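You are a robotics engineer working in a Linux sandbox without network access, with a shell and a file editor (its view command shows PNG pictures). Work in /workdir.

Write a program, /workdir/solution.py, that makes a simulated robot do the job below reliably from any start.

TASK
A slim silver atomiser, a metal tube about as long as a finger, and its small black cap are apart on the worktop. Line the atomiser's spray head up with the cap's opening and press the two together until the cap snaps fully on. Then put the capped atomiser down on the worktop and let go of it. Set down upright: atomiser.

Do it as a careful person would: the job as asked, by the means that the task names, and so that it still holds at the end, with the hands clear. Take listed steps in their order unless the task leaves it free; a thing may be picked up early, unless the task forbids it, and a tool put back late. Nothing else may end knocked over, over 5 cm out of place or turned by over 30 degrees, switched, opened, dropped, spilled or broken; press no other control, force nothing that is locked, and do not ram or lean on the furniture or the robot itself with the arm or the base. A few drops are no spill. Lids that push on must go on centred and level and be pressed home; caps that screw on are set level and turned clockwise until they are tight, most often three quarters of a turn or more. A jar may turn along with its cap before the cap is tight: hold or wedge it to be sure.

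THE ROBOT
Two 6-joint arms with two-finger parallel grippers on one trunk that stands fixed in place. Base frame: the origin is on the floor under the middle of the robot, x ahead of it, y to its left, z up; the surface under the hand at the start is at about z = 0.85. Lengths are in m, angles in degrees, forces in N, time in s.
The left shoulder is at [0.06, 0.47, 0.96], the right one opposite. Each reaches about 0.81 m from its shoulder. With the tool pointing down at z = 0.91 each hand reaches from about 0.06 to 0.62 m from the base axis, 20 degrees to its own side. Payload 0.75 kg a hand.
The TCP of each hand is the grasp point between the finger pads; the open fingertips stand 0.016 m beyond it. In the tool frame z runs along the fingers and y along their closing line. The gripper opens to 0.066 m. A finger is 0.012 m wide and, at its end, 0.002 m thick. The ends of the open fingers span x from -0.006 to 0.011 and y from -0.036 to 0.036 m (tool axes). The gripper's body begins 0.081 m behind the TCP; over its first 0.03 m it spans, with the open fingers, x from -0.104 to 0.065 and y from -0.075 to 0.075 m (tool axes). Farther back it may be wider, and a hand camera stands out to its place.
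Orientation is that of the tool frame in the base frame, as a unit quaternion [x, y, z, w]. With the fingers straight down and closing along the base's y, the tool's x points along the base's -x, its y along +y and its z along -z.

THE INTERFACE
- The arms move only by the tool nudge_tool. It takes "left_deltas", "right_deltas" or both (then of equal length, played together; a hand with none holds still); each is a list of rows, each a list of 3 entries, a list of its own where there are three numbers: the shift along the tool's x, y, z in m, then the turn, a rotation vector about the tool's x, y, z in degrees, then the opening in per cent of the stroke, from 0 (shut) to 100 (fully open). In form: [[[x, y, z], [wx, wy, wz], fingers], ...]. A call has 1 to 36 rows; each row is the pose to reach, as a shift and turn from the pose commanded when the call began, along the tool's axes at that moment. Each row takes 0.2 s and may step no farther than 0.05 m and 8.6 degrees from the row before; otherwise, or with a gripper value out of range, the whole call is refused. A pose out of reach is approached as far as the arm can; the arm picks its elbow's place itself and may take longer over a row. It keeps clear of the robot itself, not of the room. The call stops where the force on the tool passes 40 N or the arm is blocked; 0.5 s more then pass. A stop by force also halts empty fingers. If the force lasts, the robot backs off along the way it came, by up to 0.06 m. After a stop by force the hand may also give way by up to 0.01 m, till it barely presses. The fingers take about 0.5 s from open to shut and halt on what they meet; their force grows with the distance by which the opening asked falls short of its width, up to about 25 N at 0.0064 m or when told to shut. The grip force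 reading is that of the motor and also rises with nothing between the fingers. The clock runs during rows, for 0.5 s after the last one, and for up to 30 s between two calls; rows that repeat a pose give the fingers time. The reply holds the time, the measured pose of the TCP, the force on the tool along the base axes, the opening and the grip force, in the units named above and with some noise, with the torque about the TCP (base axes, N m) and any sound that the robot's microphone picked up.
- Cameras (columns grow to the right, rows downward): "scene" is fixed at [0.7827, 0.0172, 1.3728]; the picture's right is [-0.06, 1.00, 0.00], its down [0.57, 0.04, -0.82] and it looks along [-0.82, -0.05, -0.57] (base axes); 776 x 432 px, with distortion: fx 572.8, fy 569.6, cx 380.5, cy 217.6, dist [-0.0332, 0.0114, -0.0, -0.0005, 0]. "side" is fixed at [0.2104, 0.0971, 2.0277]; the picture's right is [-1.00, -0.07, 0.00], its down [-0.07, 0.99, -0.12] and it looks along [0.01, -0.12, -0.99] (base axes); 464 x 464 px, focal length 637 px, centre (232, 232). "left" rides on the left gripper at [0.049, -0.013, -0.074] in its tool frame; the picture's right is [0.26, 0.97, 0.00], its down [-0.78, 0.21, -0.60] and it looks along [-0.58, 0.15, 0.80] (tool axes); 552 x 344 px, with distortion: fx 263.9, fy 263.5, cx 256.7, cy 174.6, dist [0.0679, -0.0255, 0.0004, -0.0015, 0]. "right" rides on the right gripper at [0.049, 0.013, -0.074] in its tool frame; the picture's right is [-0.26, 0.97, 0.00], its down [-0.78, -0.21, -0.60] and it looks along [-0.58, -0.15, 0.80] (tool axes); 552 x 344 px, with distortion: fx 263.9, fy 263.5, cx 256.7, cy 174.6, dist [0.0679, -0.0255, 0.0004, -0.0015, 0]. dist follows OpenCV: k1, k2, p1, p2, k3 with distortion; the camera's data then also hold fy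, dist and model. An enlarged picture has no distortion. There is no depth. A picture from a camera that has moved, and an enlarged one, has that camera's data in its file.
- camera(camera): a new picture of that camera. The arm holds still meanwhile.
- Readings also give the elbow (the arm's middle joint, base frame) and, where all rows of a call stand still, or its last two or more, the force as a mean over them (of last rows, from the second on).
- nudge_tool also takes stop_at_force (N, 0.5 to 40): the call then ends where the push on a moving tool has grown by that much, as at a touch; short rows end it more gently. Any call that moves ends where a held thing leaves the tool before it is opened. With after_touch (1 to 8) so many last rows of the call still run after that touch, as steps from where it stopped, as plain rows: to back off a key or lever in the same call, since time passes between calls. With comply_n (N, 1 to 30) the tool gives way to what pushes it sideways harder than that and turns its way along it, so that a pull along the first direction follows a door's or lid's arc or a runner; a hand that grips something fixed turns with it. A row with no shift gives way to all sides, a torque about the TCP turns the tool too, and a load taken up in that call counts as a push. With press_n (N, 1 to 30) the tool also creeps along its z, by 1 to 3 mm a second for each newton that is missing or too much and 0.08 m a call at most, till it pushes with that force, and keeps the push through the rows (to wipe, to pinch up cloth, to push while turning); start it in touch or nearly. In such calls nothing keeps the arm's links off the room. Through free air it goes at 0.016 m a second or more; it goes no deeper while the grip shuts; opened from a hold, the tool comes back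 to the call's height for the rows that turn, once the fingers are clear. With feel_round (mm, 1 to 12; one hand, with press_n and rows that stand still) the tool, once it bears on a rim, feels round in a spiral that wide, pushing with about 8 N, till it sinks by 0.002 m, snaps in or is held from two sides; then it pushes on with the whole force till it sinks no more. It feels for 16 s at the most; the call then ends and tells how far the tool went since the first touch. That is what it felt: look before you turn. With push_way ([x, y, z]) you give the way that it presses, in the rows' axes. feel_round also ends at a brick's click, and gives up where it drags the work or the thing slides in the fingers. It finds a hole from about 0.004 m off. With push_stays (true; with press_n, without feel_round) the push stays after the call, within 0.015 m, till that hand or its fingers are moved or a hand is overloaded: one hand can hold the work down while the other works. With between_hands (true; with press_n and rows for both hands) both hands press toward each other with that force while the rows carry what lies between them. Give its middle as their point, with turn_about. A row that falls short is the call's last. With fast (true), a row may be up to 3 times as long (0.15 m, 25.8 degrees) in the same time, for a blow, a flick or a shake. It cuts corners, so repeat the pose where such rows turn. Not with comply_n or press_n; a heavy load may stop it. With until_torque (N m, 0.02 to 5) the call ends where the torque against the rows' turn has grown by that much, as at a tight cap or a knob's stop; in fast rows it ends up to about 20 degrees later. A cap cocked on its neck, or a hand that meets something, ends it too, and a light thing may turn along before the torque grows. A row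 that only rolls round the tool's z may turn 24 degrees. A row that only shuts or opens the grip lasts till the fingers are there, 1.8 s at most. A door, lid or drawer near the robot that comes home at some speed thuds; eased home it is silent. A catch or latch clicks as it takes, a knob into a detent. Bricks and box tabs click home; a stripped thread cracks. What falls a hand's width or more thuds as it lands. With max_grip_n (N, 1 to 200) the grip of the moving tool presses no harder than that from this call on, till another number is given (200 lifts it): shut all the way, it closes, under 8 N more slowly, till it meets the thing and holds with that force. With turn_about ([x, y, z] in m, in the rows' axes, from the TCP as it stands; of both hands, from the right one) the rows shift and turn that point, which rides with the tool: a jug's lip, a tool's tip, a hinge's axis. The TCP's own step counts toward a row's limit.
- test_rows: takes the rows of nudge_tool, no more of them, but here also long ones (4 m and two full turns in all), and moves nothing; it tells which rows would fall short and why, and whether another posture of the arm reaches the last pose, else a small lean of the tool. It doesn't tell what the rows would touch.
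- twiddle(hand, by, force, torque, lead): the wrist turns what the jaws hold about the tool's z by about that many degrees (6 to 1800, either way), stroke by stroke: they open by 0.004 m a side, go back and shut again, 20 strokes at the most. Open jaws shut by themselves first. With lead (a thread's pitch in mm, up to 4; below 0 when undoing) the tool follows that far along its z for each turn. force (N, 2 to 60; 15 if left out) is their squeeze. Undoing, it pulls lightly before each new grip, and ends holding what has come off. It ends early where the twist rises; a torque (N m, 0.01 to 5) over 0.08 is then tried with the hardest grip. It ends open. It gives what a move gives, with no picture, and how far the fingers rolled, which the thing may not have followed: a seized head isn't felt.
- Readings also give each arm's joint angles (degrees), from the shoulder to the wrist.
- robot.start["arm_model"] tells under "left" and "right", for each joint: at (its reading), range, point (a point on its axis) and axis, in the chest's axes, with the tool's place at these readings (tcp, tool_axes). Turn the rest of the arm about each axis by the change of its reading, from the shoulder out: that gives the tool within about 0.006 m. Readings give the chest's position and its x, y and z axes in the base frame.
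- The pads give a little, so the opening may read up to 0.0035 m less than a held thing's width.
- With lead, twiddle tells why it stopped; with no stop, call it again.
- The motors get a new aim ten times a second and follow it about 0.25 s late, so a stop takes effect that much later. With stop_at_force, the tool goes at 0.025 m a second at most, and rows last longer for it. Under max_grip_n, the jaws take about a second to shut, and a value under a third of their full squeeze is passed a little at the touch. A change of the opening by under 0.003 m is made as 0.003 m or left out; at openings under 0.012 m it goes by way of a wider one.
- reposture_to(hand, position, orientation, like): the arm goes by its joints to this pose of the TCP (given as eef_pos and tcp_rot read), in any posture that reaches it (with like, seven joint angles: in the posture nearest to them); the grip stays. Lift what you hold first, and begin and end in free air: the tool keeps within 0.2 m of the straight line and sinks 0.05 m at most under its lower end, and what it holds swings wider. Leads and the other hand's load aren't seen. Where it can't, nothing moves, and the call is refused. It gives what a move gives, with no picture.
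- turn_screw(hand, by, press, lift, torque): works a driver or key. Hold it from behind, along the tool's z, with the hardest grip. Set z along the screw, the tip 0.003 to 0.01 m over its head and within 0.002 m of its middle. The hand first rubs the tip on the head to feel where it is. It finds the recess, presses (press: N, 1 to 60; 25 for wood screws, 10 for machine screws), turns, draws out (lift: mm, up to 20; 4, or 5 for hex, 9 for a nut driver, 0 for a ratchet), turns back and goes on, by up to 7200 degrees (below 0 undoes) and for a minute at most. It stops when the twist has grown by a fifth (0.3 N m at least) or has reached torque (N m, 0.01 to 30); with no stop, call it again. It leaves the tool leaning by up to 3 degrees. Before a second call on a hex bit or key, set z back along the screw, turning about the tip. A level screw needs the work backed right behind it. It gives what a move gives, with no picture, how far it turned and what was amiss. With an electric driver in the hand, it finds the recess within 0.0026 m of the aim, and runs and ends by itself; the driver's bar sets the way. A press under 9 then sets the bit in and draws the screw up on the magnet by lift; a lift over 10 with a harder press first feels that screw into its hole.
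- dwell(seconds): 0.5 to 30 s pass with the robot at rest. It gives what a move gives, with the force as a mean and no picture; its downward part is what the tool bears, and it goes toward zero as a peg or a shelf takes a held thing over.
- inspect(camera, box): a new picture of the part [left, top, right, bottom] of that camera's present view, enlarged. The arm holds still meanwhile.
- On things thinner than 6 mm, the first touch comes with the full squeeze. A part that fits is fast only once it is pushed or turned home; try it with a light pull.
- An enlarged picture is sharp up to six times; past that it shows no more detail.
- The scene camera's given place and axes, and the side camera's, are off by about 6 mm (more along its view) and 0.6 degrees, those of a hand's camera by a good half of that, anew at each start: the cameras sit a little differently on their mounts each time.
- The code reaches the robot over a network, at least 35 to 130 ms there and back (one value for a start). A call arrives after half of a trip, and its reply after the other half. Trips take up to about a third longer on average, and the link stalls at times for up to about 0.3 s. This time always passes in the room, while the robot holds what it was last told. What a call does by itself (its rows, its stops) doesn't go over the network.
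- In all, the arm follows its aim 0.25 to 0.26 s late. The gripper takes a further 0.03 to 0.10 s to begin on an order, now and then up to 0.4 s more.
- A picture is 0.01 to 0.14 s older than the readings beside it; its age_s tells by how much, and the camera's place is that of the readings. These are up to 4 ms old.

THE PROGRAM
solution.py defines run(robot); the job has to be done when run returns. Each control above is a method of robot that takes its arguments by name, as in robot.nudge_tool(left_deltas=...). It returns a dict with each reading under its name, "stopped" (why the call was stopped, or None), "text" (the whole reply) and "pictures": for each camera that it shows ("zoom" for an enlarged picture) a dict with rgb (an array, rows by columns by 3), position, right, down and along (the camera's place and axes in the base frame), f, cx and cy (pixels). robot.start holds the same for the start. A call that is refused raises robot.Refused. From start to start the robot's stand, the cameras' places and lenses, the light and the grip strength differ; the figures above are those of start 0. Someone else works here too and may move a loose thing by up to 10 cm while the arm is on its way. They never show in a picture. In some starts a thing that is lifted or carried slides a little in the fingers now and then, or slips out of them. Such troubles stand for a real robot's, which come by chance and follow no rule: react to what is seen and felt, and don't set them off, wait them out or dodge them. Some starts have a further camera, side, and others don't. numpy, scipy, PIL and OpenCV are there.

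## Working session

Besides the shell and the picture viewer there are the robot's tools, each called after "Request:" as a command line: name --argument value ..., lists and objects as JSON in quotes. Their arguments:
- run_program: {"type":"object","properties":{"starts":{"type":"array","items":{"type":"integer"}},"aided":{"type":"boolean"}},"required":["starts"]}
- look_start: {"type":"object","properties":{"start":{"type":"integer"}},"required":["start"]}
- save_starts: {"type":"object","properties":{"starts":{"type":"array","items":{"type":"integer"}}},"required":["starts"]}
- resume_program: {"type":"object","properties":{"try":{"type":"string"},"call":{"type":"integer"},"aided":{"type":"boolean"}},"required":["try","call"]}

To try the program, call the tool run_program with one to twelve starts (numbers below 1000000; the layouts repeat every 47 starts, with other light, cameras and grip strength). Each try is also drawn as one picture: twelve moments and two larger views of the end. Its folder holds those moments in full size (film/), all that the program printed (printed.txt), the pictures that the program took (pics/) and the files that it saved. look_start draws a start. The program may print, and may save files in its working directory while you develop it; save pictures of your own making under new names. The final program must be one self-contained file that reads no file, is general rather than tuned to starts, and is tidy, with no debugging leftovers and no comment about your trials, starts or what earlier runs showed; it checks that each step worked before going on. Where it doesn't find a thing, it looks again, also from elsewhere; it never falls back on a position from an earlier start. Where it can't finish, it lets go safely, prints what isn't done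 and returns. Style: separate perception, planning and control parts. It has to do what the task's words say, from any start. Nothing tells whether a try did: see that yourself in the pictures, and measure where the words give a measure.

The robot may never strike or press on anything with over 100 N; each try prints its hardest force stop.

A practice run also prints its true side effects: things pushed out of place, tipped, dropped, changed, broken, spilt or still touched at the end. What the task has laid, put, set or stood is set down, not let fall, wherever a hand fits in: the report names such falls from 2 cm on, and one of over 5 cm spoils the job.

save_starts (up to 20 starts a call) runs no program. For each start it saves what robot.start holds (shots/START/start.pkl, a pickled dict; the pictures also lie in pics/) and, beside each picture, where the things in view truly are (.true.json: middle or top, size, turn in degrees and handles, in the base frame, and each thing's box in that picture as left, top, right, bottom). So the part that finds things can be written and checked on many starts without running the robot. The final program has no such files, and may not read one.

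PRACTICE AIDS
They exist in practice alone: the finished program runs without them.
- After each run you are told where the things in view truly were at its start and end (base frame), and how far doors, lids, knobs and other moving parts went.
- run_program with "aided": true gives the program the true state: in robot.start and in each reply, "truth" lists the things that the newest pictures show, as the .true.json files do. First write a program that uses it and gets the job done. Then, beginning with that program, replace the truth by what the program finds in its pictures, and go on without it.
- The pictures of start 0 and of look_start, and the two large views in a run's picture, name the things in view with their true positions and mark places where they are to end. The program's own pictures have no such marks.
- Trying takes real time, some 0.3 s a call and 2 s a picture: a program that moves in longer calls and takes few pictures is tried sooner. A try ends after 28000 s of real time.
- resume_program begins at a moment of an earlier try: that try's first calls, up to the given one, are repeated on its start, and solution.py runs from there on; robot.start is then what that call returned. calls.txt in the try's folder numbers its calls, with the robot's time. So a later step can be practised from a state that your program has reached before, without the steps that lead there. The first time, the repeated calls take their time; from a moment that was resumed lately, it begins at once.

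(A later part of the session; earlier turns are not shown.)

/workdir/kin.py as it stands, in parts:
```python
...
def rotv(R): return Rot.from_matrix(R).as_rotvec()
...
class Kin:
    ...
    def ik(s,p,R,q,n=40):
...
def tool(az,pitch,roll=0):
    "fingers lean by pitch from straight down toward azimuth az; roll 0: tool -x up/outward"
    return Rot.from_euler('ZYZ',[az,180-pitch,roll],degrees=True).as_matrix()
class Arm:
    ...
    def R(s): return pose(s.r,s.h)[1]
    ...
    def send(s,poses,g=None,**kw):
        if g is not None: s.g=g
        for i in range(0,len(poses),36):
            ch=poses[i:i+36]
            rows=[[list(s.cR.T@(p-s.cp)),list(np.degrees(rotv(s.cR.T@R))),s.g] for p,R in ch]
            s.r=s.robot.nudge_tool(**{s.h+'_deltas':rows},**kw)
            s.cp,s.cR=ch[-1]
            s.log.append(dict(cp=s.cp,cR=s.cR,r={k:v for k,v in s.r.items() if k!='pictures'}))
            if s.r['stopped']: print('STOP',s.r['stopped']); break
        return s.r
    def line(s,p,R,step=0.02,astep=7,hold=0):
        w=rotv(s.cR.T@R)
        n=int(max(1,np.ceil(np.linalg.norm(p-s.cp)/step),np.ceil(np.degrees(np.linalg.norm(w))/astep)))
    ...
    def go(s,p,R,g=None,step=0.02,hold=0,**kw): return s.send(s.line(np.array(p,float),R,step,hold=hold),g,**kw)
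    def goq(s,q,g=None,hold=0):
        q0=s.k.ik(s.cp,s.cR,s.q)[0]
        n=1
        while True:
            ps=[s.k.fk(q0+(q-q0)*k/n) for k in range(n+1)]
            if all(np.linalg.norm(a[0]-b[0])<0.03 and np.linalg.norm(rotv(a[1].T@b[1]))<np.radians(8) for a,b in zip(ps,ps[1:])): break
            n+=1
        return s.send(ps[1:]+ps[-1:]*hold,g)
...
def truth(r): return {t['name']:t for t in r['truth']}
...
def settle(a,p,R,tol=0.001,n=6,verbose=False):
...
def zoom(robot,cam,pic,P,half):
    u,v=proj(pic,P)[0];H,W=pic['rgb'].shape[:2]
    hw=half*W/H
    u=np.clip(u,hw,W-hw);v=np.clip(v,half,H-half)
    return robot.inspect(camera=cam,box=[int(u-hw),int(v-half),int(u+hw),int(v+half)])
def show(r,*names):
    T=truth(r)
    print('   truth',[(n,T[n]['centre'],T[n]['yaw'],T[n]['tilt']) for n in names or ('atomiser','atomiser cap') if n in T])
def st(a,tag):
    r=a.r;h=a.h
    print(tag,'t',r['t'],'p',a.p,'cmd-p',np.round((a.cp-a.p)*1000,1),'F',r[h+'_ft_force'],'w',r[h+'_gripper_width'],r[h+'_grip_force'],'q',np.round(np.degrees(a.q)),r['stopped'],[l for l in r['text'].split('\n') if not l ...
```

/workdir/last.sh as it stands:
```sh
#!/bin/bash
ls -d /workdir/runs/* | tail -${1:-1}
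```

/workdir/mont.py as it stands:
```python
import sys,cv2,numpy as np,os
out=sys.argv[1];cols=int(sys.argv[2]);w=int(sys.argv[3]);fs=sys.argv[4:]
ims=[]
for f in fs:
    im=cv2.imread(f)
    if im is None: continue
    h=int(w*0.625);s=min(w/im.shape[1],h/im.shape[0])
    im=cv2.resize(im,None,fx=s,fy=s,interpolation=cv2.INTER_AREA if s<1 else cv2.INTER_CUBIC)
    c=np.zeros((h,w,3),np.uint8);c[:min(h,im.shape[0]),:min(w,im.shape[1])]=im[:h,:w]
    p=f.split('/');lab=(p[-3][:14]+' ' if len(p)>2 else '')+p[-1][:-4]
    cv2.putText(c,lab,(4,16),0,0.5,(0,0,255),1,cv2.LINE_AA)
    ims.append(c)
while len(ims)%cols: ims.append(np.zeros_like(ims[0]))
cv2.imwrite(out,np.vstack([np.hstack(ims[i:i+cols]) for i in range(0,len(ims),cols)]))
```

```bash
cd /workdir; D=$(./last.sh); head -c 2500 $D/printed.txt; python3 mont.py m.png 3 620 $(ls $D/pics/*.png | tail -n +5)
```

```text
[  65.6885   11.828    95.7702  -30.889    62.7265 -102.2821] 9.857185470343773e-10
high t 8.0 p [ 0.3281 -0.1     0.986 ] cmd-p [-1.1 -0.  -8. ] F [1.2, 2.1, 5.5] w 0.066 0.1 q [  66.   11.   95.  -31.   63. -102.] None []
   truth [('atomiser', [0.317, -0.1, 0.858], -90.0, 90), ('atomiser cap', [0.35, 0.03, 0.862], -90.0, 0)]
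hover t 10.0 p [ 0.3043 -0.0991  0.905 ] cmd-p [-1.8 -0.9 -8. ] F [1.3, 2.9, 6.3] w 0.066 0.0 q [ 69.  16. 106. -37.  52. -90.] None []
   truth [('atomiser', [0.317, -0.1, 0.858], -90.0, 90), ('atomiser cap', [0.35, 0.03, 0.862], -90.0, 0)]
   truth [('atomiser', [0.317, -0.1, 0.858], -90.0, 90), ('atomiser cap', [0.35, 0.03, 0.862], -90.0, 0)]
  settle [-1.2 -1.2  3.6] 0.34
  settle [0.2 0.  0.2] 0.16
   truth [('atomiser', [0.317, -0.1, 0.858], -90.0, 90), ('atomiser cap', [0.35, 0.03, 0.862], -90.0, 0)]
STOP stopped in row 9 (right hand): the force on the tool changed by as much as was asked; the commanded pose now lies on the row's line, as far along as the tool got
touch t 14.6 p [ 0.3217 -0.0966  0.8659] cmd-p [ -2.7  -3.4 -22.5] F [1.5, 0.9, -2.0] w 0.0459 0.0 q [ 67.  21. 106. -39.  47. -87.] stopped in row 9 (right hand): the force on the tool changed by as much as was asked; the commanded pose now lies on the row's line, as far along as the tool got ["stopped in row 9 (right hand): the force on the tool changed by as much as was asked; the commanded pose now lies on the row's line, as far along as the tool got"]
t: 14.6
left_eef_pos: [0.3297, 0.2506, 1.0263]
left_tcp_rot: [0.336, 0.927, -0.06, 0.158]
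left_ft_force: [-5.3, 4.1, -5.7]
left_wrist_torque: [-0.24, -0.36, 0.02]
left_gripper_width: 0.066
left_grip_force: 0.0
left_joint angles: [38.7, -13.9, 0.0, 113.7, 0.8, 60.9, -1.5]
left_elbow: [0.0489, 0.4789, 1.2659]
right_eef_pos: [0.3217, -0.0966, 0.8659]
right_tcp_rot: [0.965, -0.001, 0.263, -0.005]
right_ft_force: [1.5, 0.9, -2.0]
right_wrist_torque: [0.33, -0.05, 0.24]
right_gripper_width: 0.0459
right_grip_force: 0.0
right_joint angles: [66.7, 21.3, 0.0, 105.5, -39.4, 46.8, -87.3]
right_elbow: [0.1249, -0.3189, 1.218]
right joints allow a turn about the tool's z of: [260.0, -80.0]
chest position: [-0.0001, 0.0001, 0.9602]
chest axes: [[1.0, 0.0, 0.0], [0.0, 1.0, 0.0], [0.0, 0.0, 1.0]]
stopped in row 9 (right hand): the force on the tool changed by as much as was asked; the commanded pose now lies on the row's line, as far along as the tool got
   truth [('atomiser', [0.317, -0.1, 0.858], -90.0, 90), ('atomiser cap', [
```

View /workdir/m.png

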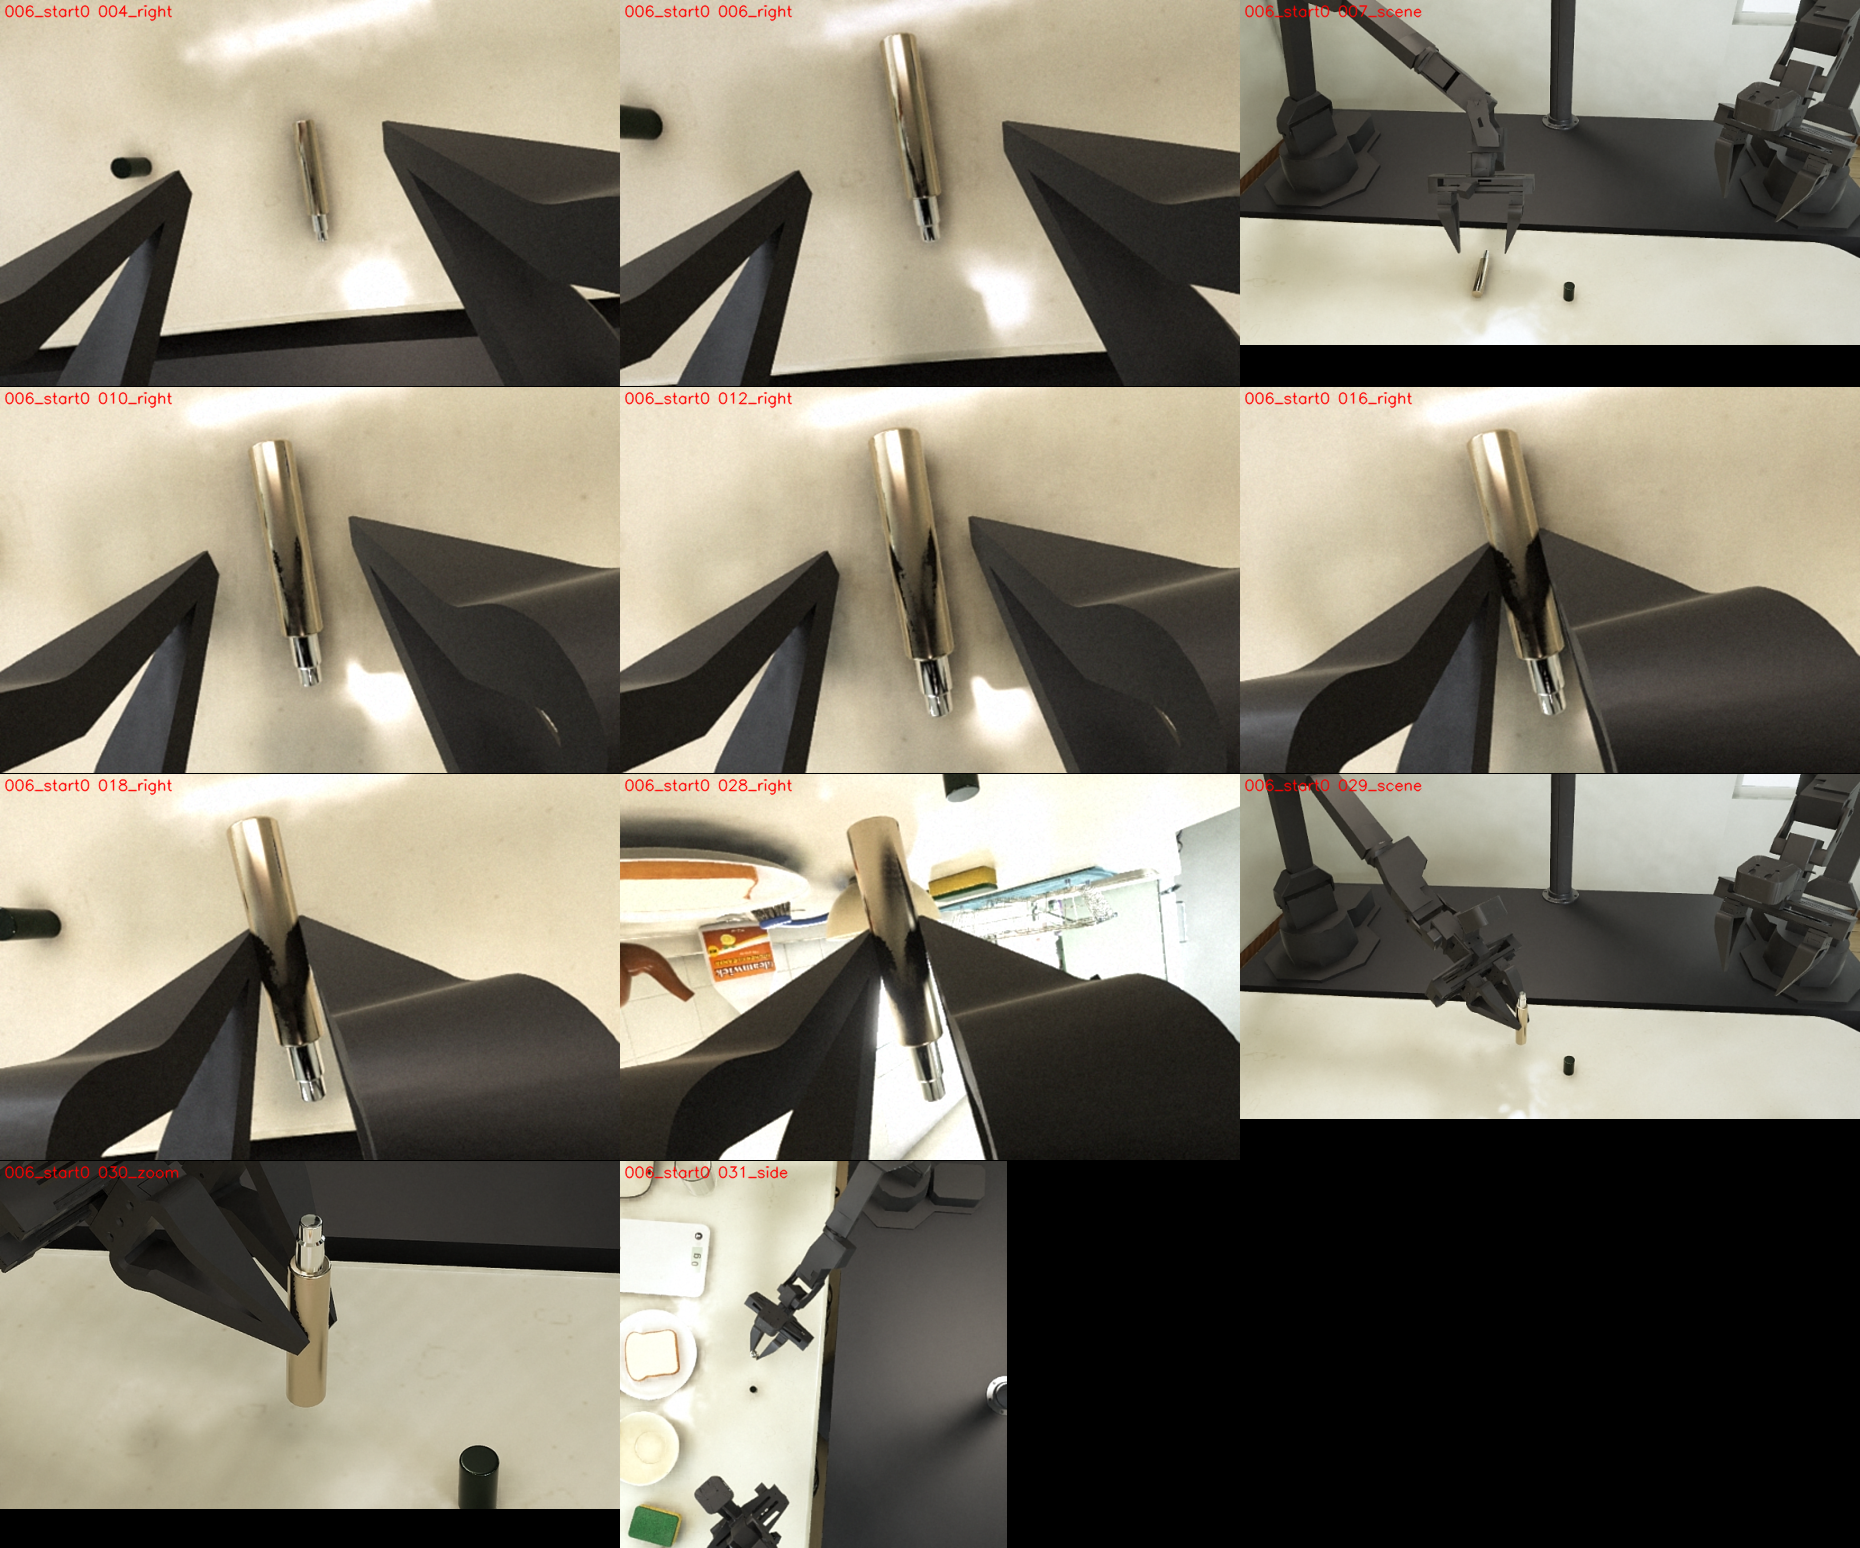

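```bash
cd /workdir; python3 - <<'E'
s=open('kin.py').read()
s=s.replace("""            s.cp,s.cR=ch[-1]
""","""            c0=s.cp
            s.cp,s.cR=ch[-1]
            if s.r['stopped']:
                d=s.cp-c0
                s.cp=c0+d*((s.p-c0)@d)/(d@d+1e-12)
""")
s=s.replace("print('STOP',s.r['stopped']); break","break")
s=s.replace("r['stopped'],[l for","[l[:150] for")
open('kin.py','w').write(s)
E
cat kin.py > solution.py; cat >> solution.py <<'E'
def pics(robot,cams,P=None):
    for c in cams:
        r=robot.camera(camera=c)
        if c=='scene' and P is not None: zoom(robot,c,r['pictures'][c],P,50)
    show(r);return truth(r)
def run(robot):
    L=Arm(robot,'left');R=Arm(robot,'right')
    T=truth(robot.start);A=np.array(T['atomiser']['centre']);C=np.array(T['atomiser cap']['centre'])
    L.go([0.33,0.25,1.03],tool(-40,20))
    Rg=tool(0,30,180)
    q=R.q.copy();q[5]-=np.pi
    q,e=R.k.ik(A+[0.01,0,0.12],Rg,q)
    R.goq(q)
    R.go(A+[0.008,0,0]-Rg[:,2]*0.045,Rg,hold=2)
    A=np.array(pics(robot,['right'])['atomiser']['centre'])
    G=A+[0.008,0,0]-Rg[:,2]*0.012
    R.go(G+[0,0,0.012],Rg,g=70);settle(R,G+[0,0,0.012],Rg)
    R.go(G+[0,0,-0.025],Rg,step=0.003,stop_at_force=8);st(R,'touch')
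    R.send([(R.cp,R.cR)]*3,g=0);st(R,'shut')
    R.go(R.cp+[0,0,0.07],R.cR);st(R,'lift')
    Rs=tool(55,60,0);S=np.array([A[0]+0.02,-0.04,0.91])
    q,e=R.k.ik(S,Rs,np.radians([35,15,100,0,20,0]))
    R.goq(q);settle(R,S,Rs);st(R,'upright')
    pics(robot,['right'])
    R.go(R.cp+[0,0,-0.05],R.cR,step=0.003,stop_at_force=8);st(R,'touch')
    T=pics(robot,['right'])
    C=np.array(T['atomiser cap']['centre'])
    Rc=tool(-55,40,0);G=C+[0,0,0.004]-Rc[:,2]*0.007
    L.go(G-Rc[:,2]*0.06,Rc,hold=1);pics(robot,['left'])
    L.go(G,Rc,g=70,step=0.01);settle(L,G,Rc);st(L,'at cap');pics(robot,['left'])
    L.send([(L.cp,L.cR)]*3,g=0);st(L,'shut');pics(robot,['left'])
    L.go(L.cp+[0,0,0.11],Rc);st(L,'lift')
    T=pics(robot,['left'])
    for i in range(3):
        A=np.array(T['atomiser']['centre']);C=np.array(T['atomiser cap']['centre'])
        P=L.p+A+[0,0,0.043+0.0125+0.006]-C
        if i==0: L.go(P+[0,0,0.01],Rc)
        settle(L,P,Rc);st(L,'above')
        T=pics(robot,['left'])
    pics(robot,['right','scene'],A+[0,0,0.03])
E
```

```text
(no output)
```

Request:
run_program --starts '[0]' --aided true

```text
start 0: the program ran to its end; ended at 64 s after 58 calls; force stops 0; side effects: atomiser is still touched; atomiser/cap is still touched; picture: runs/007_start0/film.png
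truly, at the start (base frame, m): atomiser middle [0.317, -0.1, 0.858], turned -90.0 degrees; worktop top [0.58, -0.22, 0.85], turned -90.0 degrees; atomiser cap middle [0.35, 0.03, 0.862], turned -90.0 degrees; cereal bowl middle [0.56, 0.17, 0.884], turned -90.0 degrees; kitchen scale tare button middle [0.504, -0.305, 0.869], slid to -0.0 (shut 0.0, open 0.002); slice of bread middle [0.579, -0.03, 0.863]; side plate middle [0.58, -0.03, 0.86], turned -90.0 degrees; sponge middle [0.53, 0.33, 0.866]; kitchen scale middle [0.59, -0.25, 0.859], turned -90.0 degrees
truly, at the end (base frame, m): atomiser middle [0.346, -0.033, 0.893], turned 138.0 degrees; worktop top [0.58, -0.22, 0.85], turned -90.0 degrees; atomiser cap middle [0.346, -0.033, 0.949], turned -87.0 degrees; slice of bread middle [0.579, -0.03, 0.863]; side plate middle [0.58, -0.03, 0.86], turned -90.0 degrees; top right drawer middle [0.442, -0.218, 0.689], slid to 0.0 (shut 0.0, open 0.4); cereal bowl middle [0.56, 0.17, 0.884], turned -90.0 degrees; kitchen scale tare button middle [0.504, -0.305, 0.869], slid to -0.0 (shut 0.0, open 0.002); kitchen scale middle [0.59, -0.25, 0.859], turned -90.0 degrees; tea bag middle [0.722, -0.05, 0.854], turned -84.0 degrees; dish brush middle [0.685, 0.19, 0.87], turned -87.0 degrees; sponge middle [0.53, 0.33, 0.866]; tumbler middle [0.515, -0.44, 0.896], turned -90.0 degrees
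truly, parts that move: kitchen scale tare button slides from 0 (shut) to 2 (open) mm: -0 at the start, -0 to -0 on the way, -0 at the end; top right drawer slides from 0 (shut) to 400 (open) mm: 0 at the start, 0 to 0 on the way, 0 at the end; middle right drawer slides from 0 (shut) to 400 (open) mm: 0 at the start, 0 to 0 on the way, 0 at the end
2.6  0.2] F [-0.6, -2.9, -1.4] w 0.0145 25.2 q [ 67.  21. 106. -39.  47. -87.] []
lift t 17.0 p [ 0.32   -0.0995  0.9214] cmd-p [ 0.   0.6 14.6] F [-0.3, 0.3, -10.4] w 0.0145 24.7 q [ 67.  16. 102. -34.  56. -96.] []
upright t 27.1 p [ 0.3375 -0.0389  0.9116] cmd-p [-0.1 -3.1 -0.1] F [0.5, 2.9, 1.4] w 0.0145 24.7 q [ 58.  16. 122.   8. -19.  -7.] []
   truth [('atomiser', [0.344, -0.036, 0.917], 138.0, 2), ('atomiser cap', [0.35, 0.03, 0.862], -90.0, 0)]
touch t 30.5 p [ 0.3402 -0.0356  0.8873] cmd-p [-2.8 -6.4  0. ] F [-1.8, -0.2, -2.1] w 0.0145 25.0 q [ 58.  20. 123.   6. -25.  -4.] ["stopped in row 14 (right hand): the force on the tool changed by as much as was asked; the commanded pose now lies on the row's line, as far along as "]
   truth [('atomiser', [0.347, -0.033, 0.893], 138.0, 4), ('atomiser cap', [0.35, 0.03, 0.862], -90.0, 0)]
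   truth [('atomiser', [0.347, -0.033, 0.893], 138.0, 4), ('atomiser cap', [0.35, 0.03, 0.862], -90.0, 0)]
at cap t 41.3 p [0.3473 0.0338 0.8698] cmd-p [0.2 0.3 6.4] F [-1.1, -0.4, -0.7] w 0.0459 0.0 q [ 57.  22. 109.  -7.  10.   9.] []
   truth [('atomiser', [0.347, -0.033, 0.893], 138.0, 3), ('atomiser cap', [0.35, 0.03, 0.862], -90.0, 0)]
shut t 42.7 p [0.3468 0.0338 0.8696] cmd-p [0.7 0.3 6.6] F [1.2, -1.8, 0.6] w 0.0145 24.5 q [ 57.  22. 109.  -6.  10.   8.] []
   truth [('atomiser', [0.347, -0.033, 0.893], 138.0, 3), ('atomiser cap', [0.347, 0.028, 0.864], -87.0, 3)]
lift t 44.5 p [0.3468 0.0359 0.9628] cmd-p [ 0.7 -1.8 23.4] F [-2.3, 1.5, -9.7] w 0.0145 24.8 q [ 57.  13. 101.  -3.  29.   4.] []
   truth [('atomiser', [0.347, -0.033, 0.893], 138.0, 3), ('atomiser cap', [0.348, 0.031, 0.957], -87.0, 4)]
above t 51.8 p [ 0.3459 -0.0284  0.9546] cmd-p [-1.   1.4 10.1] F [3.2, -5.6, -1.5] w 0.0145 24.8 q [62. 22. 89. -8. 30. 12.] []
   truth [('atomiser', [0.346, -0.033, 0.893], 138.0, 4), ('atomiser cap', [0.347, -0.033, 0.949], -87.0, 3)]
above t 57.6 p [ 0.3452 -0.0284  0.9545] cmd-p [-1.   0.5 10.5] F [4.6, -7.6, 1.6] w 0.0145 24.9 q [62. 22. 89. -9. 30. 12.] []
   truth [('atomiser', [0.346, -0.033, 0.893], 138.0, 4), ('atomiser cap', [0.346, -0.033, 0.949], -87.0, 4)]
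above t 63.4 p [ 0.3453 -0.0281  0.9547] cmd-p [-0.8 -0.5 11.4] F [-4.6, 8.6, -3.3] w 0.0145 24.8 q [62. 22. 89. -9. 30. 13.] []
   truth [('atomiser', [0.346, -0.033, 0.893], 138.0, 4), ('atomiser cap', [0.346, -0.033, 0.949], -87.0, 3)]
   truth [('atomiser', [0.346, -0.033, 0.893], 138.0, 4), ('atomiser cap', [0.346, -0.033, 0.949], -87.0, 3)]
```

```bash
cd /workdir; D=$(./last.sh); head -c 900 $D/printed.txt; tail -1 $D/calls.txt; python3 mont.py m.png 3 620 $(ls $D/pics/*.png | tail -n +7)
```

```text
   truth [('atomiser', [0.317, -0.1, 0.858], -90.0, 90), ('atomiser cap', [0.35, 0.03, 0.862], -90.0, 0)]
touch t 14.3 p [ 0.3215 -0.096   0.8658] cmd-p [-1.5 -2.9  0.2] F [-2.0, -4.5, -1.6] w 0.0459 0.1 q [ 67.  21. 106. -40.  47. -87.] ["stopped in row 9 (right hand): the force on the tool changed by as much as was asked; the commanded pose now lies on the row's line, as far along as t"]
shut t 15.6 p [ 0.3214 -0.0963  0.8658] cmd-p [-1.4 -2.6  0.2] F [-0.6, -2.9, -1.4] w 0.0145 25.2 q [ 67.  21. 106. -39.  47. -87.] []
lift t 17.0 p [ 0.32   -0.0995  0.9214] cmd-p [ 0.   0.6 14.6] F [-0.3, 0.3, -10.4] w 0.0145 24.7 q [ 67.  16. 102. -34.  56. -96.] []
upright t 27.1 p [ 0.3375 -0.0389  0.9116] cmd-p [-0.1 -3.1 -0.1] F [0.5, 2.9, 1.4] w 0.0145 24.7 q [ 58.  16. 122.   8. -19.  -7.] []
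   truth [('atomiser', [0.344, -0.036, 0.917], 138.0, 2), ('atomiser cap', [0.35, 0.03, 0.862], -90.0,58 63.6 s inspect
```

View /workdir/m.png

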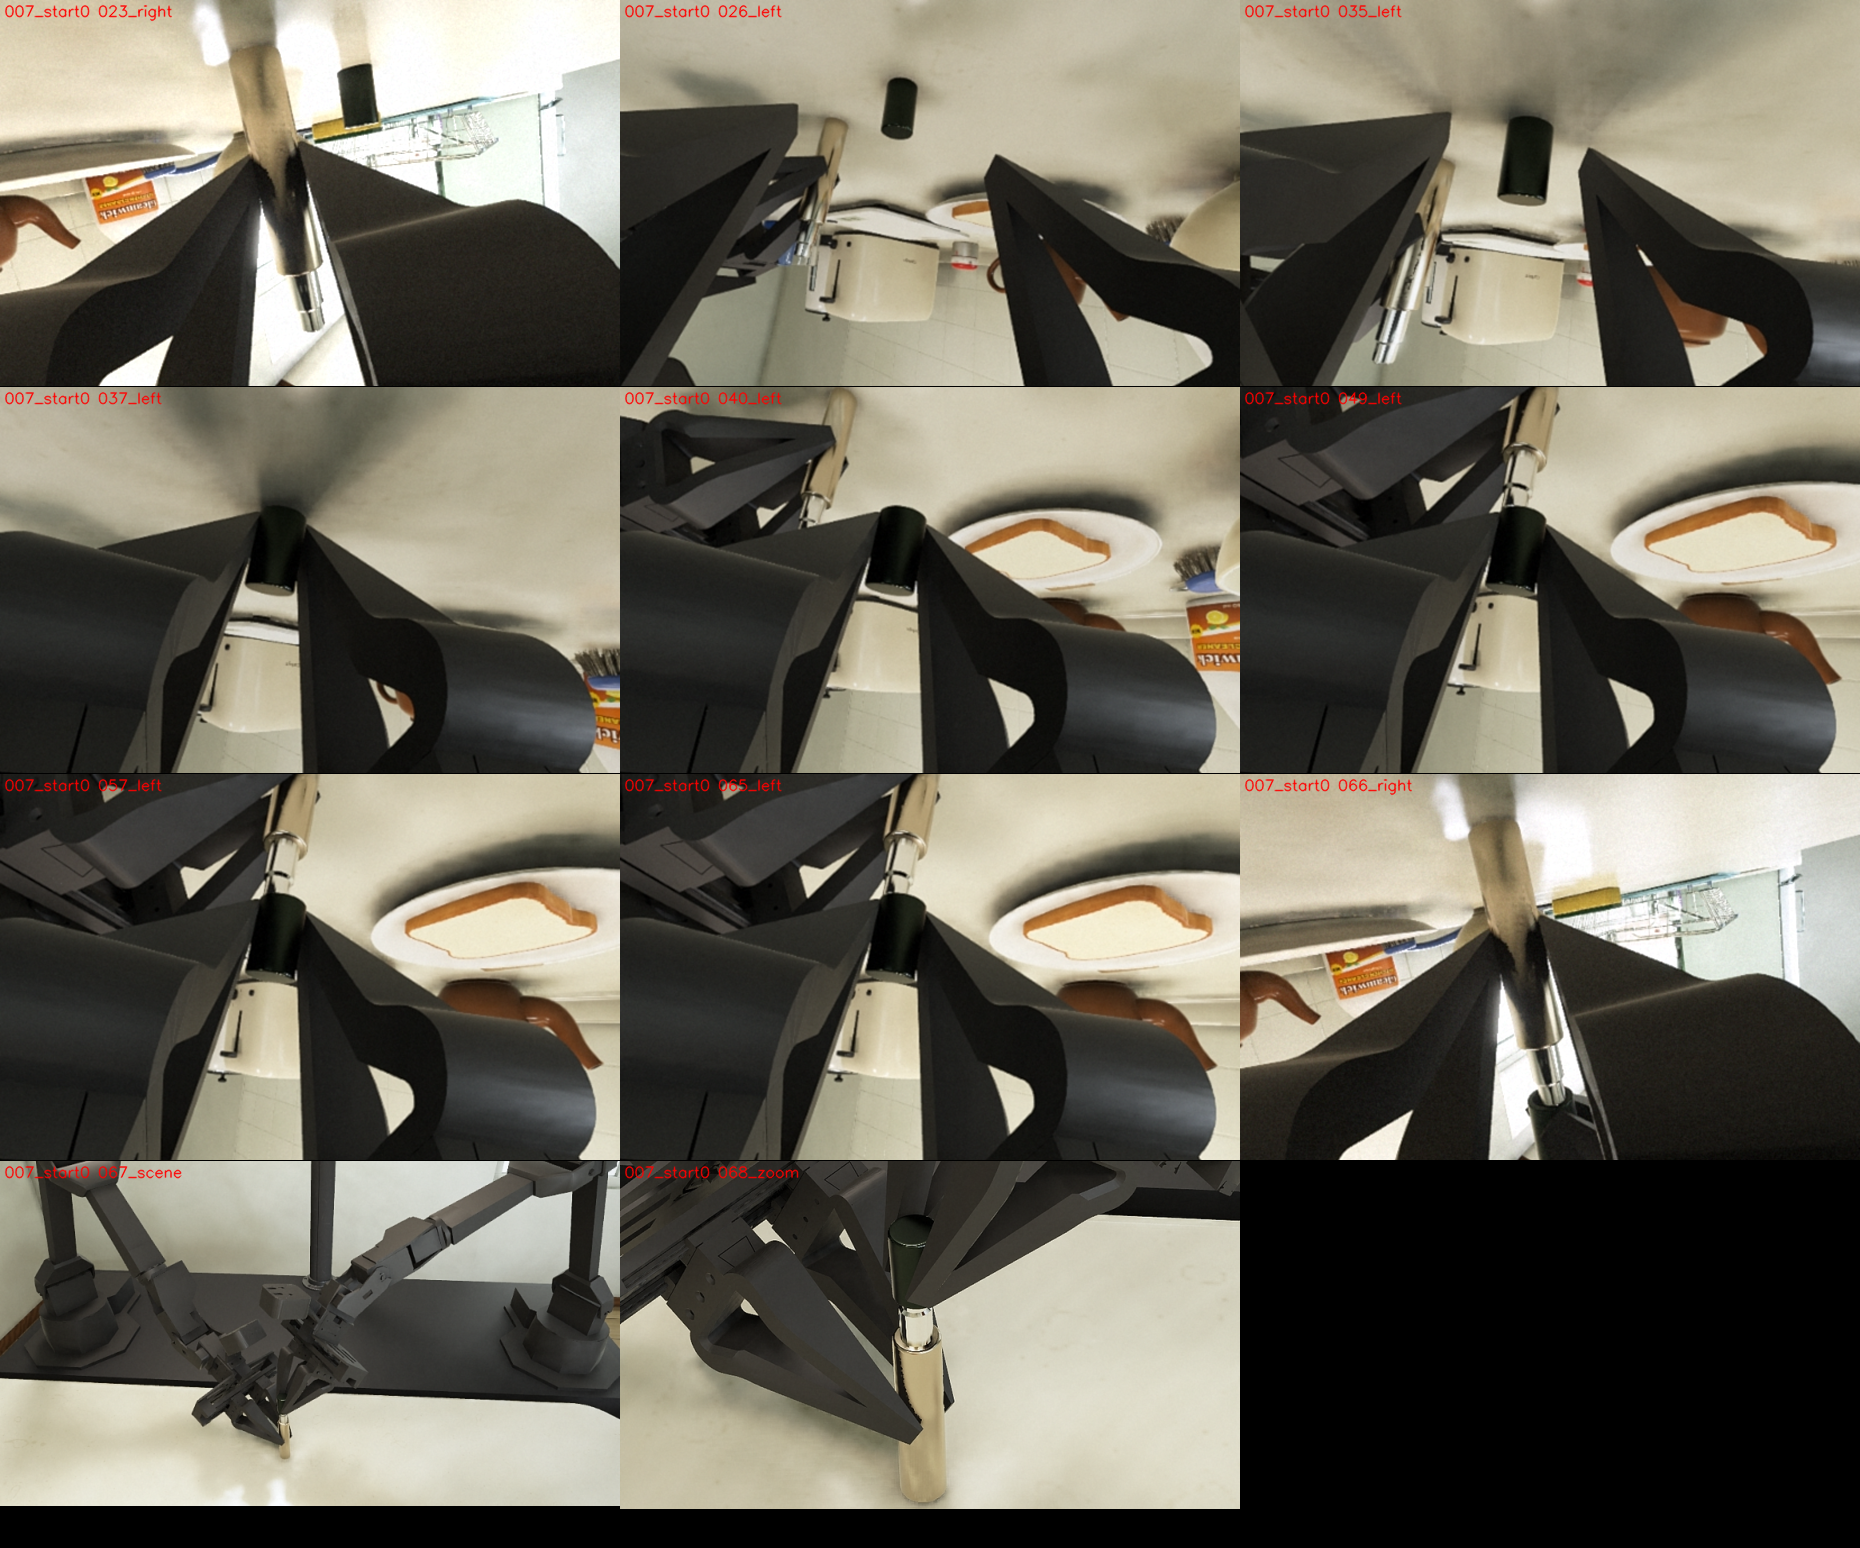

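```bash
cd /workdir; cat kin.py > solution.py; cat >> solution.py <<'E'
def pics(robot,cams,P=None):
    for c in cams:
        r=robot.camera(camera=c)
        if c=='scene' and P is not None: zoom(robot,c,r['pictures'][c],P,50)
    show(r);return truth(r)
def run(robot):
    robot.start['arm_model']=robot.start.get('arm_model') or pickle.loads(AM)
    print(robot.start.keys())
    if 'left_eef_pos' not in robot.start: robot.start.update(robot.dwell(seconds=0.5))
    L=Arm(robot,'left');R=Arm(robot,'right');L.g=0;R.g=0
    p0=L.p;R0=L.R
    for i in range(22):
        L.go(L.cp+[0,0,-0.003],L.cR,hold=1)
        r=L.r
        print(i,np.round((L.p-p0)*1000,1),np.round(np.degrees(rotv(L.R@R0.T)),1),r['left_ft_force'],r['right_eef_pos'],[l[:150] for l in r['text'].split('\n') if not l.startswith(('left','right','chest','t:'))])
        if i%3==2: pics(robot,['left'])
    pics(robot,['right','scene'],p0)
    pickle.dump(L.log,open('log.pkl','wb'))
E
python3 - <<'E'
import pickle
d=pickle.load(open('/workdir/shots/0/start.pkl','rb'))
open('/workdir/solution.py','a').write('AM=%r\n'%pickle.dumps(d['arm_model']))
E
```

```text
(no output)
```

Request:
resume_program --try "007_start0" --call 55 --aided true

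```text
start 0: the program ran to its end; ended at 85 s after 32 calls; force stops 0; side effects: atomiser/cap tipped; atomiser is still touched; atomiser/cap is still touched; picture: runs/008_start0/film.png
truly, at the start (base frame, m): atomiser middle [0.317, -0.1, 0.858], turned -90.0 degrees; worktop top [0.58, -0.22, 0.85], turned -90.0 degrees; atomiser cap middle [0.35, 0.03, 0.862], turned -90.0 degrees; cereal bowl middle [0.56, 0.17, 0.884], turned -90.0 degrees; kitchen scale tare button middle [0.504, -0.305, 0.869], slid to -0.0 (shut 0.0, open 0.002); slice of bread middle [0.579, -0.03, 0.863]; side plate middle [0.58, -0.03, 0.86], turned -90.0 degrees; sponge middle [0.53, 0.33, 0.866]; kitchen scale middle [0.59, -0.25, 0.859], turned -90.0 degrees
truly, at the end (base frame, m): atomiser middle [0.346, -0.034, 0.893], turned 138.0 degrees; worktop top [0.58, -0.22, 0.85], turned -90.0 degrees; atomiser cap middle [0.355, -0.05, 0.922], turned -163.0 degrees; slice of bread middle [0.579, -0.03, 0.863]; side plate middle [0.58, -0.03, 0.86], turned -90.0 degrees; top right drawer middle [0.442, -0.218, 0.689], slid to 0.0 (shut 0.0, open 0.4); cereal bowl middle [0.56, 0.17, 0.884], turned -90.0 degrees; kitchen scale tare button middle [0.504, -0.305, 0.869], slid to -0.0 (shut 0.0, open 0.002); kitchen scale middle [0.59, -0.25, 0.859], turned -90.0 degrees; dish brush middle [0.685, 0.19, 0.87], turned -87.0 degrees; sponge middle [0.53, 0.33, 0.866]; tumbler middle [0.515, -0.44, 0.896], turned -90.0 degrees
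truly, parts that move: kitchen scale tare button slides from 0 (shut) to 2 (open) mm: -0 at the start, -0 to -0 on the way, -0 at the end; top right drawer slides from 0 (shut) to 400 (open) mm: 0 at the start, 0 to 0 on the way, 0 at the end; middle right drawer slides from 0 (shut) to 400 (open) mm: 0 at the start, 0 to 0 on the way, 0 at the end
.0359, 0.8875] []
   truth [('atomiser', [0.346, -0.033, 0.893], 138.0, 4), ('atomiser cap', [0.347, -0.034, 0.949], -87.0, 3)]
3 [ 1.2 -1.7  0.2] [-1.  -0.6  0. ] [1.9, -3.7, 7.0] [0.34, -0.0359, 0.8875] []
4 [ 1.3 -2.3 -0.4] [-1.2 -0.8 -0.1] [2.1, -4.8, 9.5] [0.3401, -0.036, 0.8875] []
5 [ 1.5 -2.8 -0.5] [-1.5 -1.  -0.1] [2.5, -5.9, 11.0] [0.3403, -0.0362, 0.8875] []
   truth [('atomiser', [0.347, -0.034, 0.893], 138.0, 3), ('atomiser cap', [0.348, -0.036, 0.949], -87.0, 3)]
6 [ 2.1 -3.8 -0.4] [-2.  -1.2 -0.1] [2.9, -5.0, 12.2] [0.3404, -0.0363, 0.8874] []
7 [ 2.3 -4.2 -0.4] [-2.2 -1.4 -0.1] [1.9, -3.5, 12.5] [0.3405, -0.0364, 0.8874] []
8 [ 2.6 -4.6 -0.5] [-2.6 -1.6 -0.1] [2.6, -5.4, 13.9] [0.3407, -0.0368, 0.8873] []
   truth [('atomiser', [0.347, -0.034, 0.893], 138.0, 3), ('atomiser cap', [0.348, -0.038, 0.949], -87.0, 4)]
9 [ 2.9 -5.2 -0.5] [-2.8 -1.6 -0.2] [1.0, -2.5, 15.1] [0.3408, -0.0369, 0.8872] []
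10 [ 3.3 -5.8 -0.5] [-3.2 -2.  -0.1] [1.8, -4.9, 17.8] [0.341, -0.037, 0.8872] []
11 [ 3.5 -6.3 -0.7] [-3.3 -2.  -0.2] [2.5, -4.7, 18.5] [0.341, -0.0371, 0.8872] []
   truth [('atomiser', [0.347, -0.034, 0.893], 138.0, 3), ('atomiser cap', [0.349, -0.04, 0.949], -87.0, 3)]
12 [ 3.9 -7.1 -1.5] [-3.6 -2.2 -0.2] [3.0, -5.8, 19.8] [0.341, -0.0371, 0.8872] []
13 [ 4.2 -8.  -2.6] [-3.8 -2.4 -0.4] [1.7, -5.8, 20.5] [0.341, -0.0371, 0.8872] []
14 [ 4.3 -8.4 -3. ] [-4.2 -2.6 -0.4] [2.6, -5.9, 21.6] [0.3409, -0.0371, 0.8872] []
   truth [('atomiser', [0.347, -0.035, 0.893], 138.0, 3), ('atomiser cap', [0.35, -0.043, 0.947], -86.0, 6)]
15 [  3.7  -7.6 -15.4] [-3.3 -2.  -0.3] [3.5, -7.3, 15.1] [0.3404, -0.0367, 0.8872] []
16 [  2.8  -7.  -26.1] [-2.4 -1.6 -0.4] [3.3, -8.8, 12.1] [0.3395, -0.0361, 0.8873] []
17 [  3.   -7.3 -26.3] [-2.8 -1.7 -0.4] [3.7, -7.9, 14.8] [0.3395, -0.0362, 0.8873] []
   truth [('atomiser', [0.346, -0.033, 0.893], 138.0, 4), ('atomiser cap', [0.353, -0.048, 0.925], -137.0, 85)]
18 [  3.4  -7.8 -27.7] [-2.9 -1.9 -0.4] [3.6, -6.3, 14.3] [0.3395, -0.0362, 0.8872] []
19 [  3.7  -7.9 -28.5] [-3.2 -2.  -0.4] [3.7, -7.2, 15.8] [0.3395, -0.0362, 0.8872] []
20 [  4.2  -8.3 -28.8] [-3.4 -2.  -0.3] [2.7, -6.5, 17.7] [0.3397, -0.0364, 0.8871] []
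   truth [('atomiser', [0.346, -0.033, 0.893], 138.0, 3), ('atomiser cap', [0.354, -0.05, 0.922], -161.0, 96)]
21 [  4.8  -9.  -30.1] [-3.6 -2.3 -0.2] [2.9, -4.2, 18.6] [0.3399, -0.0366, 0.8871] []
   truth [('atomiser', [0.346, -0.034, 0.893], 138.0, 3), ('atomiser cap', [0.355, -0.05, 0.922], -163.0, 98)]
```

```bash
cd /workdir; D=$(./last.sh); head -c 1500 $D/printed.txt; ls $D; python3 mont.py m.png 4 480 $(ls $D/pics/*.png | tail -n 10)
```

```text
dict_keys(['stopped', 'text', 't', 'left_eef_pos', 'left_tcp_rot', 'left_ft_force', 'left_wrist_torque', 'left_gripper_width', 'left_grip_force', 'left_joint angles', 'left_elbow', 'right_eef_pos', 'right_tcp_rot', 'right_ft_force', 'right_wrist_torque', 'right_gripper_width', 'right_grip_force', 'right_joint angles', 'right_elbow', 'chest position', 'chest axes', 'taken', 'truth', 'pictures', 'arm_model'])
0 [ 0.  -0.2  0.2] [-0.1 -0.  -0. ] [2.2, -4.3, 2.6] [0.34, -0.0359, 0.8875] []
1 [ 0.5 -1.   1. ] [-0.4 -0.3  0. ] [3.8, -6.9, 4.8] [0.34, -0.0359, 0.8875] []
2 [ 0.7 -1.1 -0.2] [-0.7 -0.5  0. ] [4.0, -7.6, 6.0] [0.34, -0.0359, 0.8875] []
   truth [('atomiser', [0.346, -0.033, 0.893], 138.0, 4), ('atomiser cap', [0.347, -0.034, 0.949], -87.0, 3)]
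3 [ 1.2 -1.7  0.2] [-1.  -0.6  0. ] [1.9, -3.7, 7.0] [0.34, -0.0359, 0.8875] []
4 [ 1.3 -2.3 -0.4] [-1.2 -0.8 -0.1] [2.1, -4.8, 9.5] [0.3401, -0.036, 0.8875] []
5 [ 1.5 -2.8 -0.5] [-1.5 -1.  -0.1] [2.5, -5.9, 11.0] [0.3403, -0.0362, 0.8875] []
   truth [('atomiser', [0.347, -0.034, 0.893], 138.0, 3), ('atomiser cap', [0.348, -0.036, 0.949], -87.0, 3)]
6 [ 2.1 -3.8 -0.4] [-2.  -1.2 -0.1] [2.9, -5.0, 12.2] [0.3404, -0.0363, 0.8874] []
7 [ 2.3 -4.2 -0.4] [-2.2 -1.4 -0.1] [1.9, -3.5, 12.5] [0.3405, -0.0364, 0.8874] []
8 [ 2.6 -4.6 -0.5] [-2.6 -1.6 -0.1] [2.6, -5.4, 13.9] [0.3407, -0.0368, 0.8873] []
   truth [('atomiser', [0.347, -0.034, 0.893], 138.0, 3), ('atomiser cap', [0.348, -0.038, 0.949], -87.0, 4)]
9 [ 2.9 -5.2 -0.5] [-2.8 -calls.txt
film
film.png
log.pkl
pics
printed.txt
solution.py
```

View /workdir/m.png

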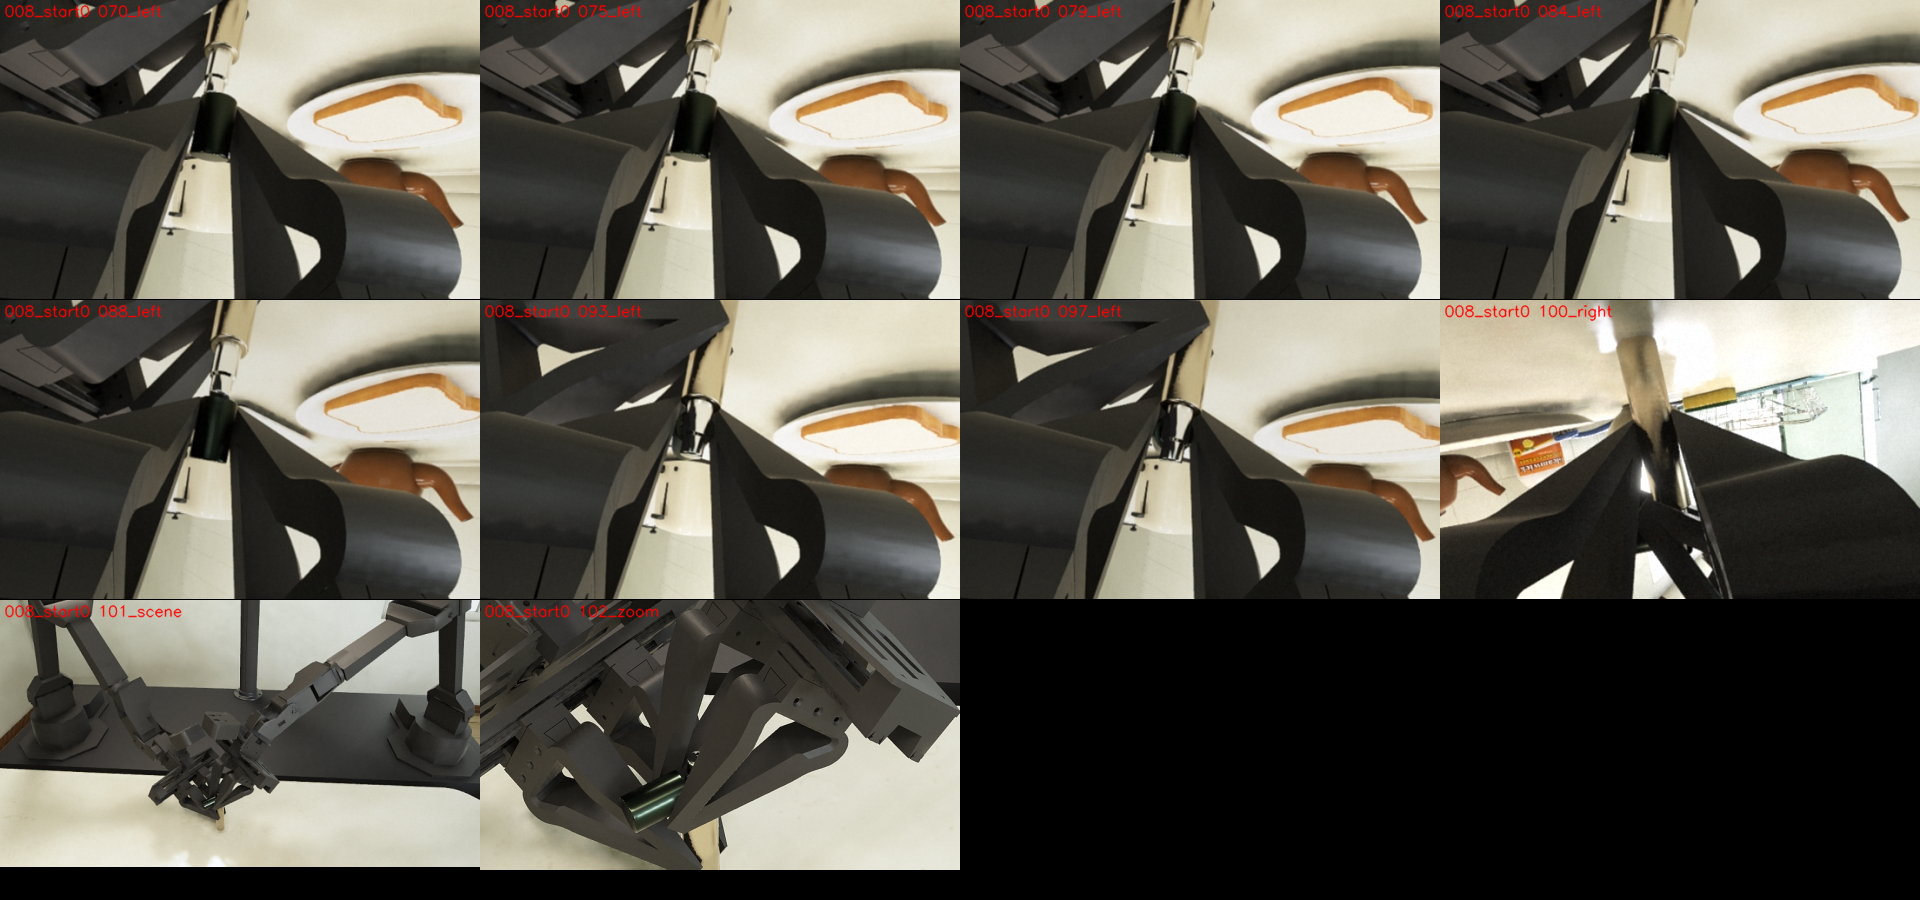

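```bash
cd /workdir; cat >> kin.py <<'E'
def pics(robot,cams,P=None):
    for c in cams:
        r=robot.camera(camera=c)
        if c=='scene' and P is not None: zoom(robot,c,r['pictures'][c],P,50)
    show(r);return truth(r)
def extra(r): return [l[:250] for l in r['text'].split('\n') if not l.startswith(('left','right','chest','t:'))]
E
cat kin.py > solution.py; cat >> solution.py <<'E'
def run(robot):
    print(robot.start['taken'])
    L=Arm(robot,'left');R=Arm(robot,'right');L.g=0;R.g=0
    robot.inspect(camera='right',box=[210,240,360,344])
    robot.inspect(camera='left',box=[170,30,330,190])
    L.go(L.cp+[0,0,0.005],L.cR,hold=1);st(L,'up')
    L.go(L.cp+[0,0,0.005],L.cR,hold=1);st(L,'up')
    robot.inspect(camera='right',box=[210,240,360,344])
    robot.inspect(camera='left',box=[170,30,330,190])
    pics(robot,['scene'])
E
```

```text
(no output)
```

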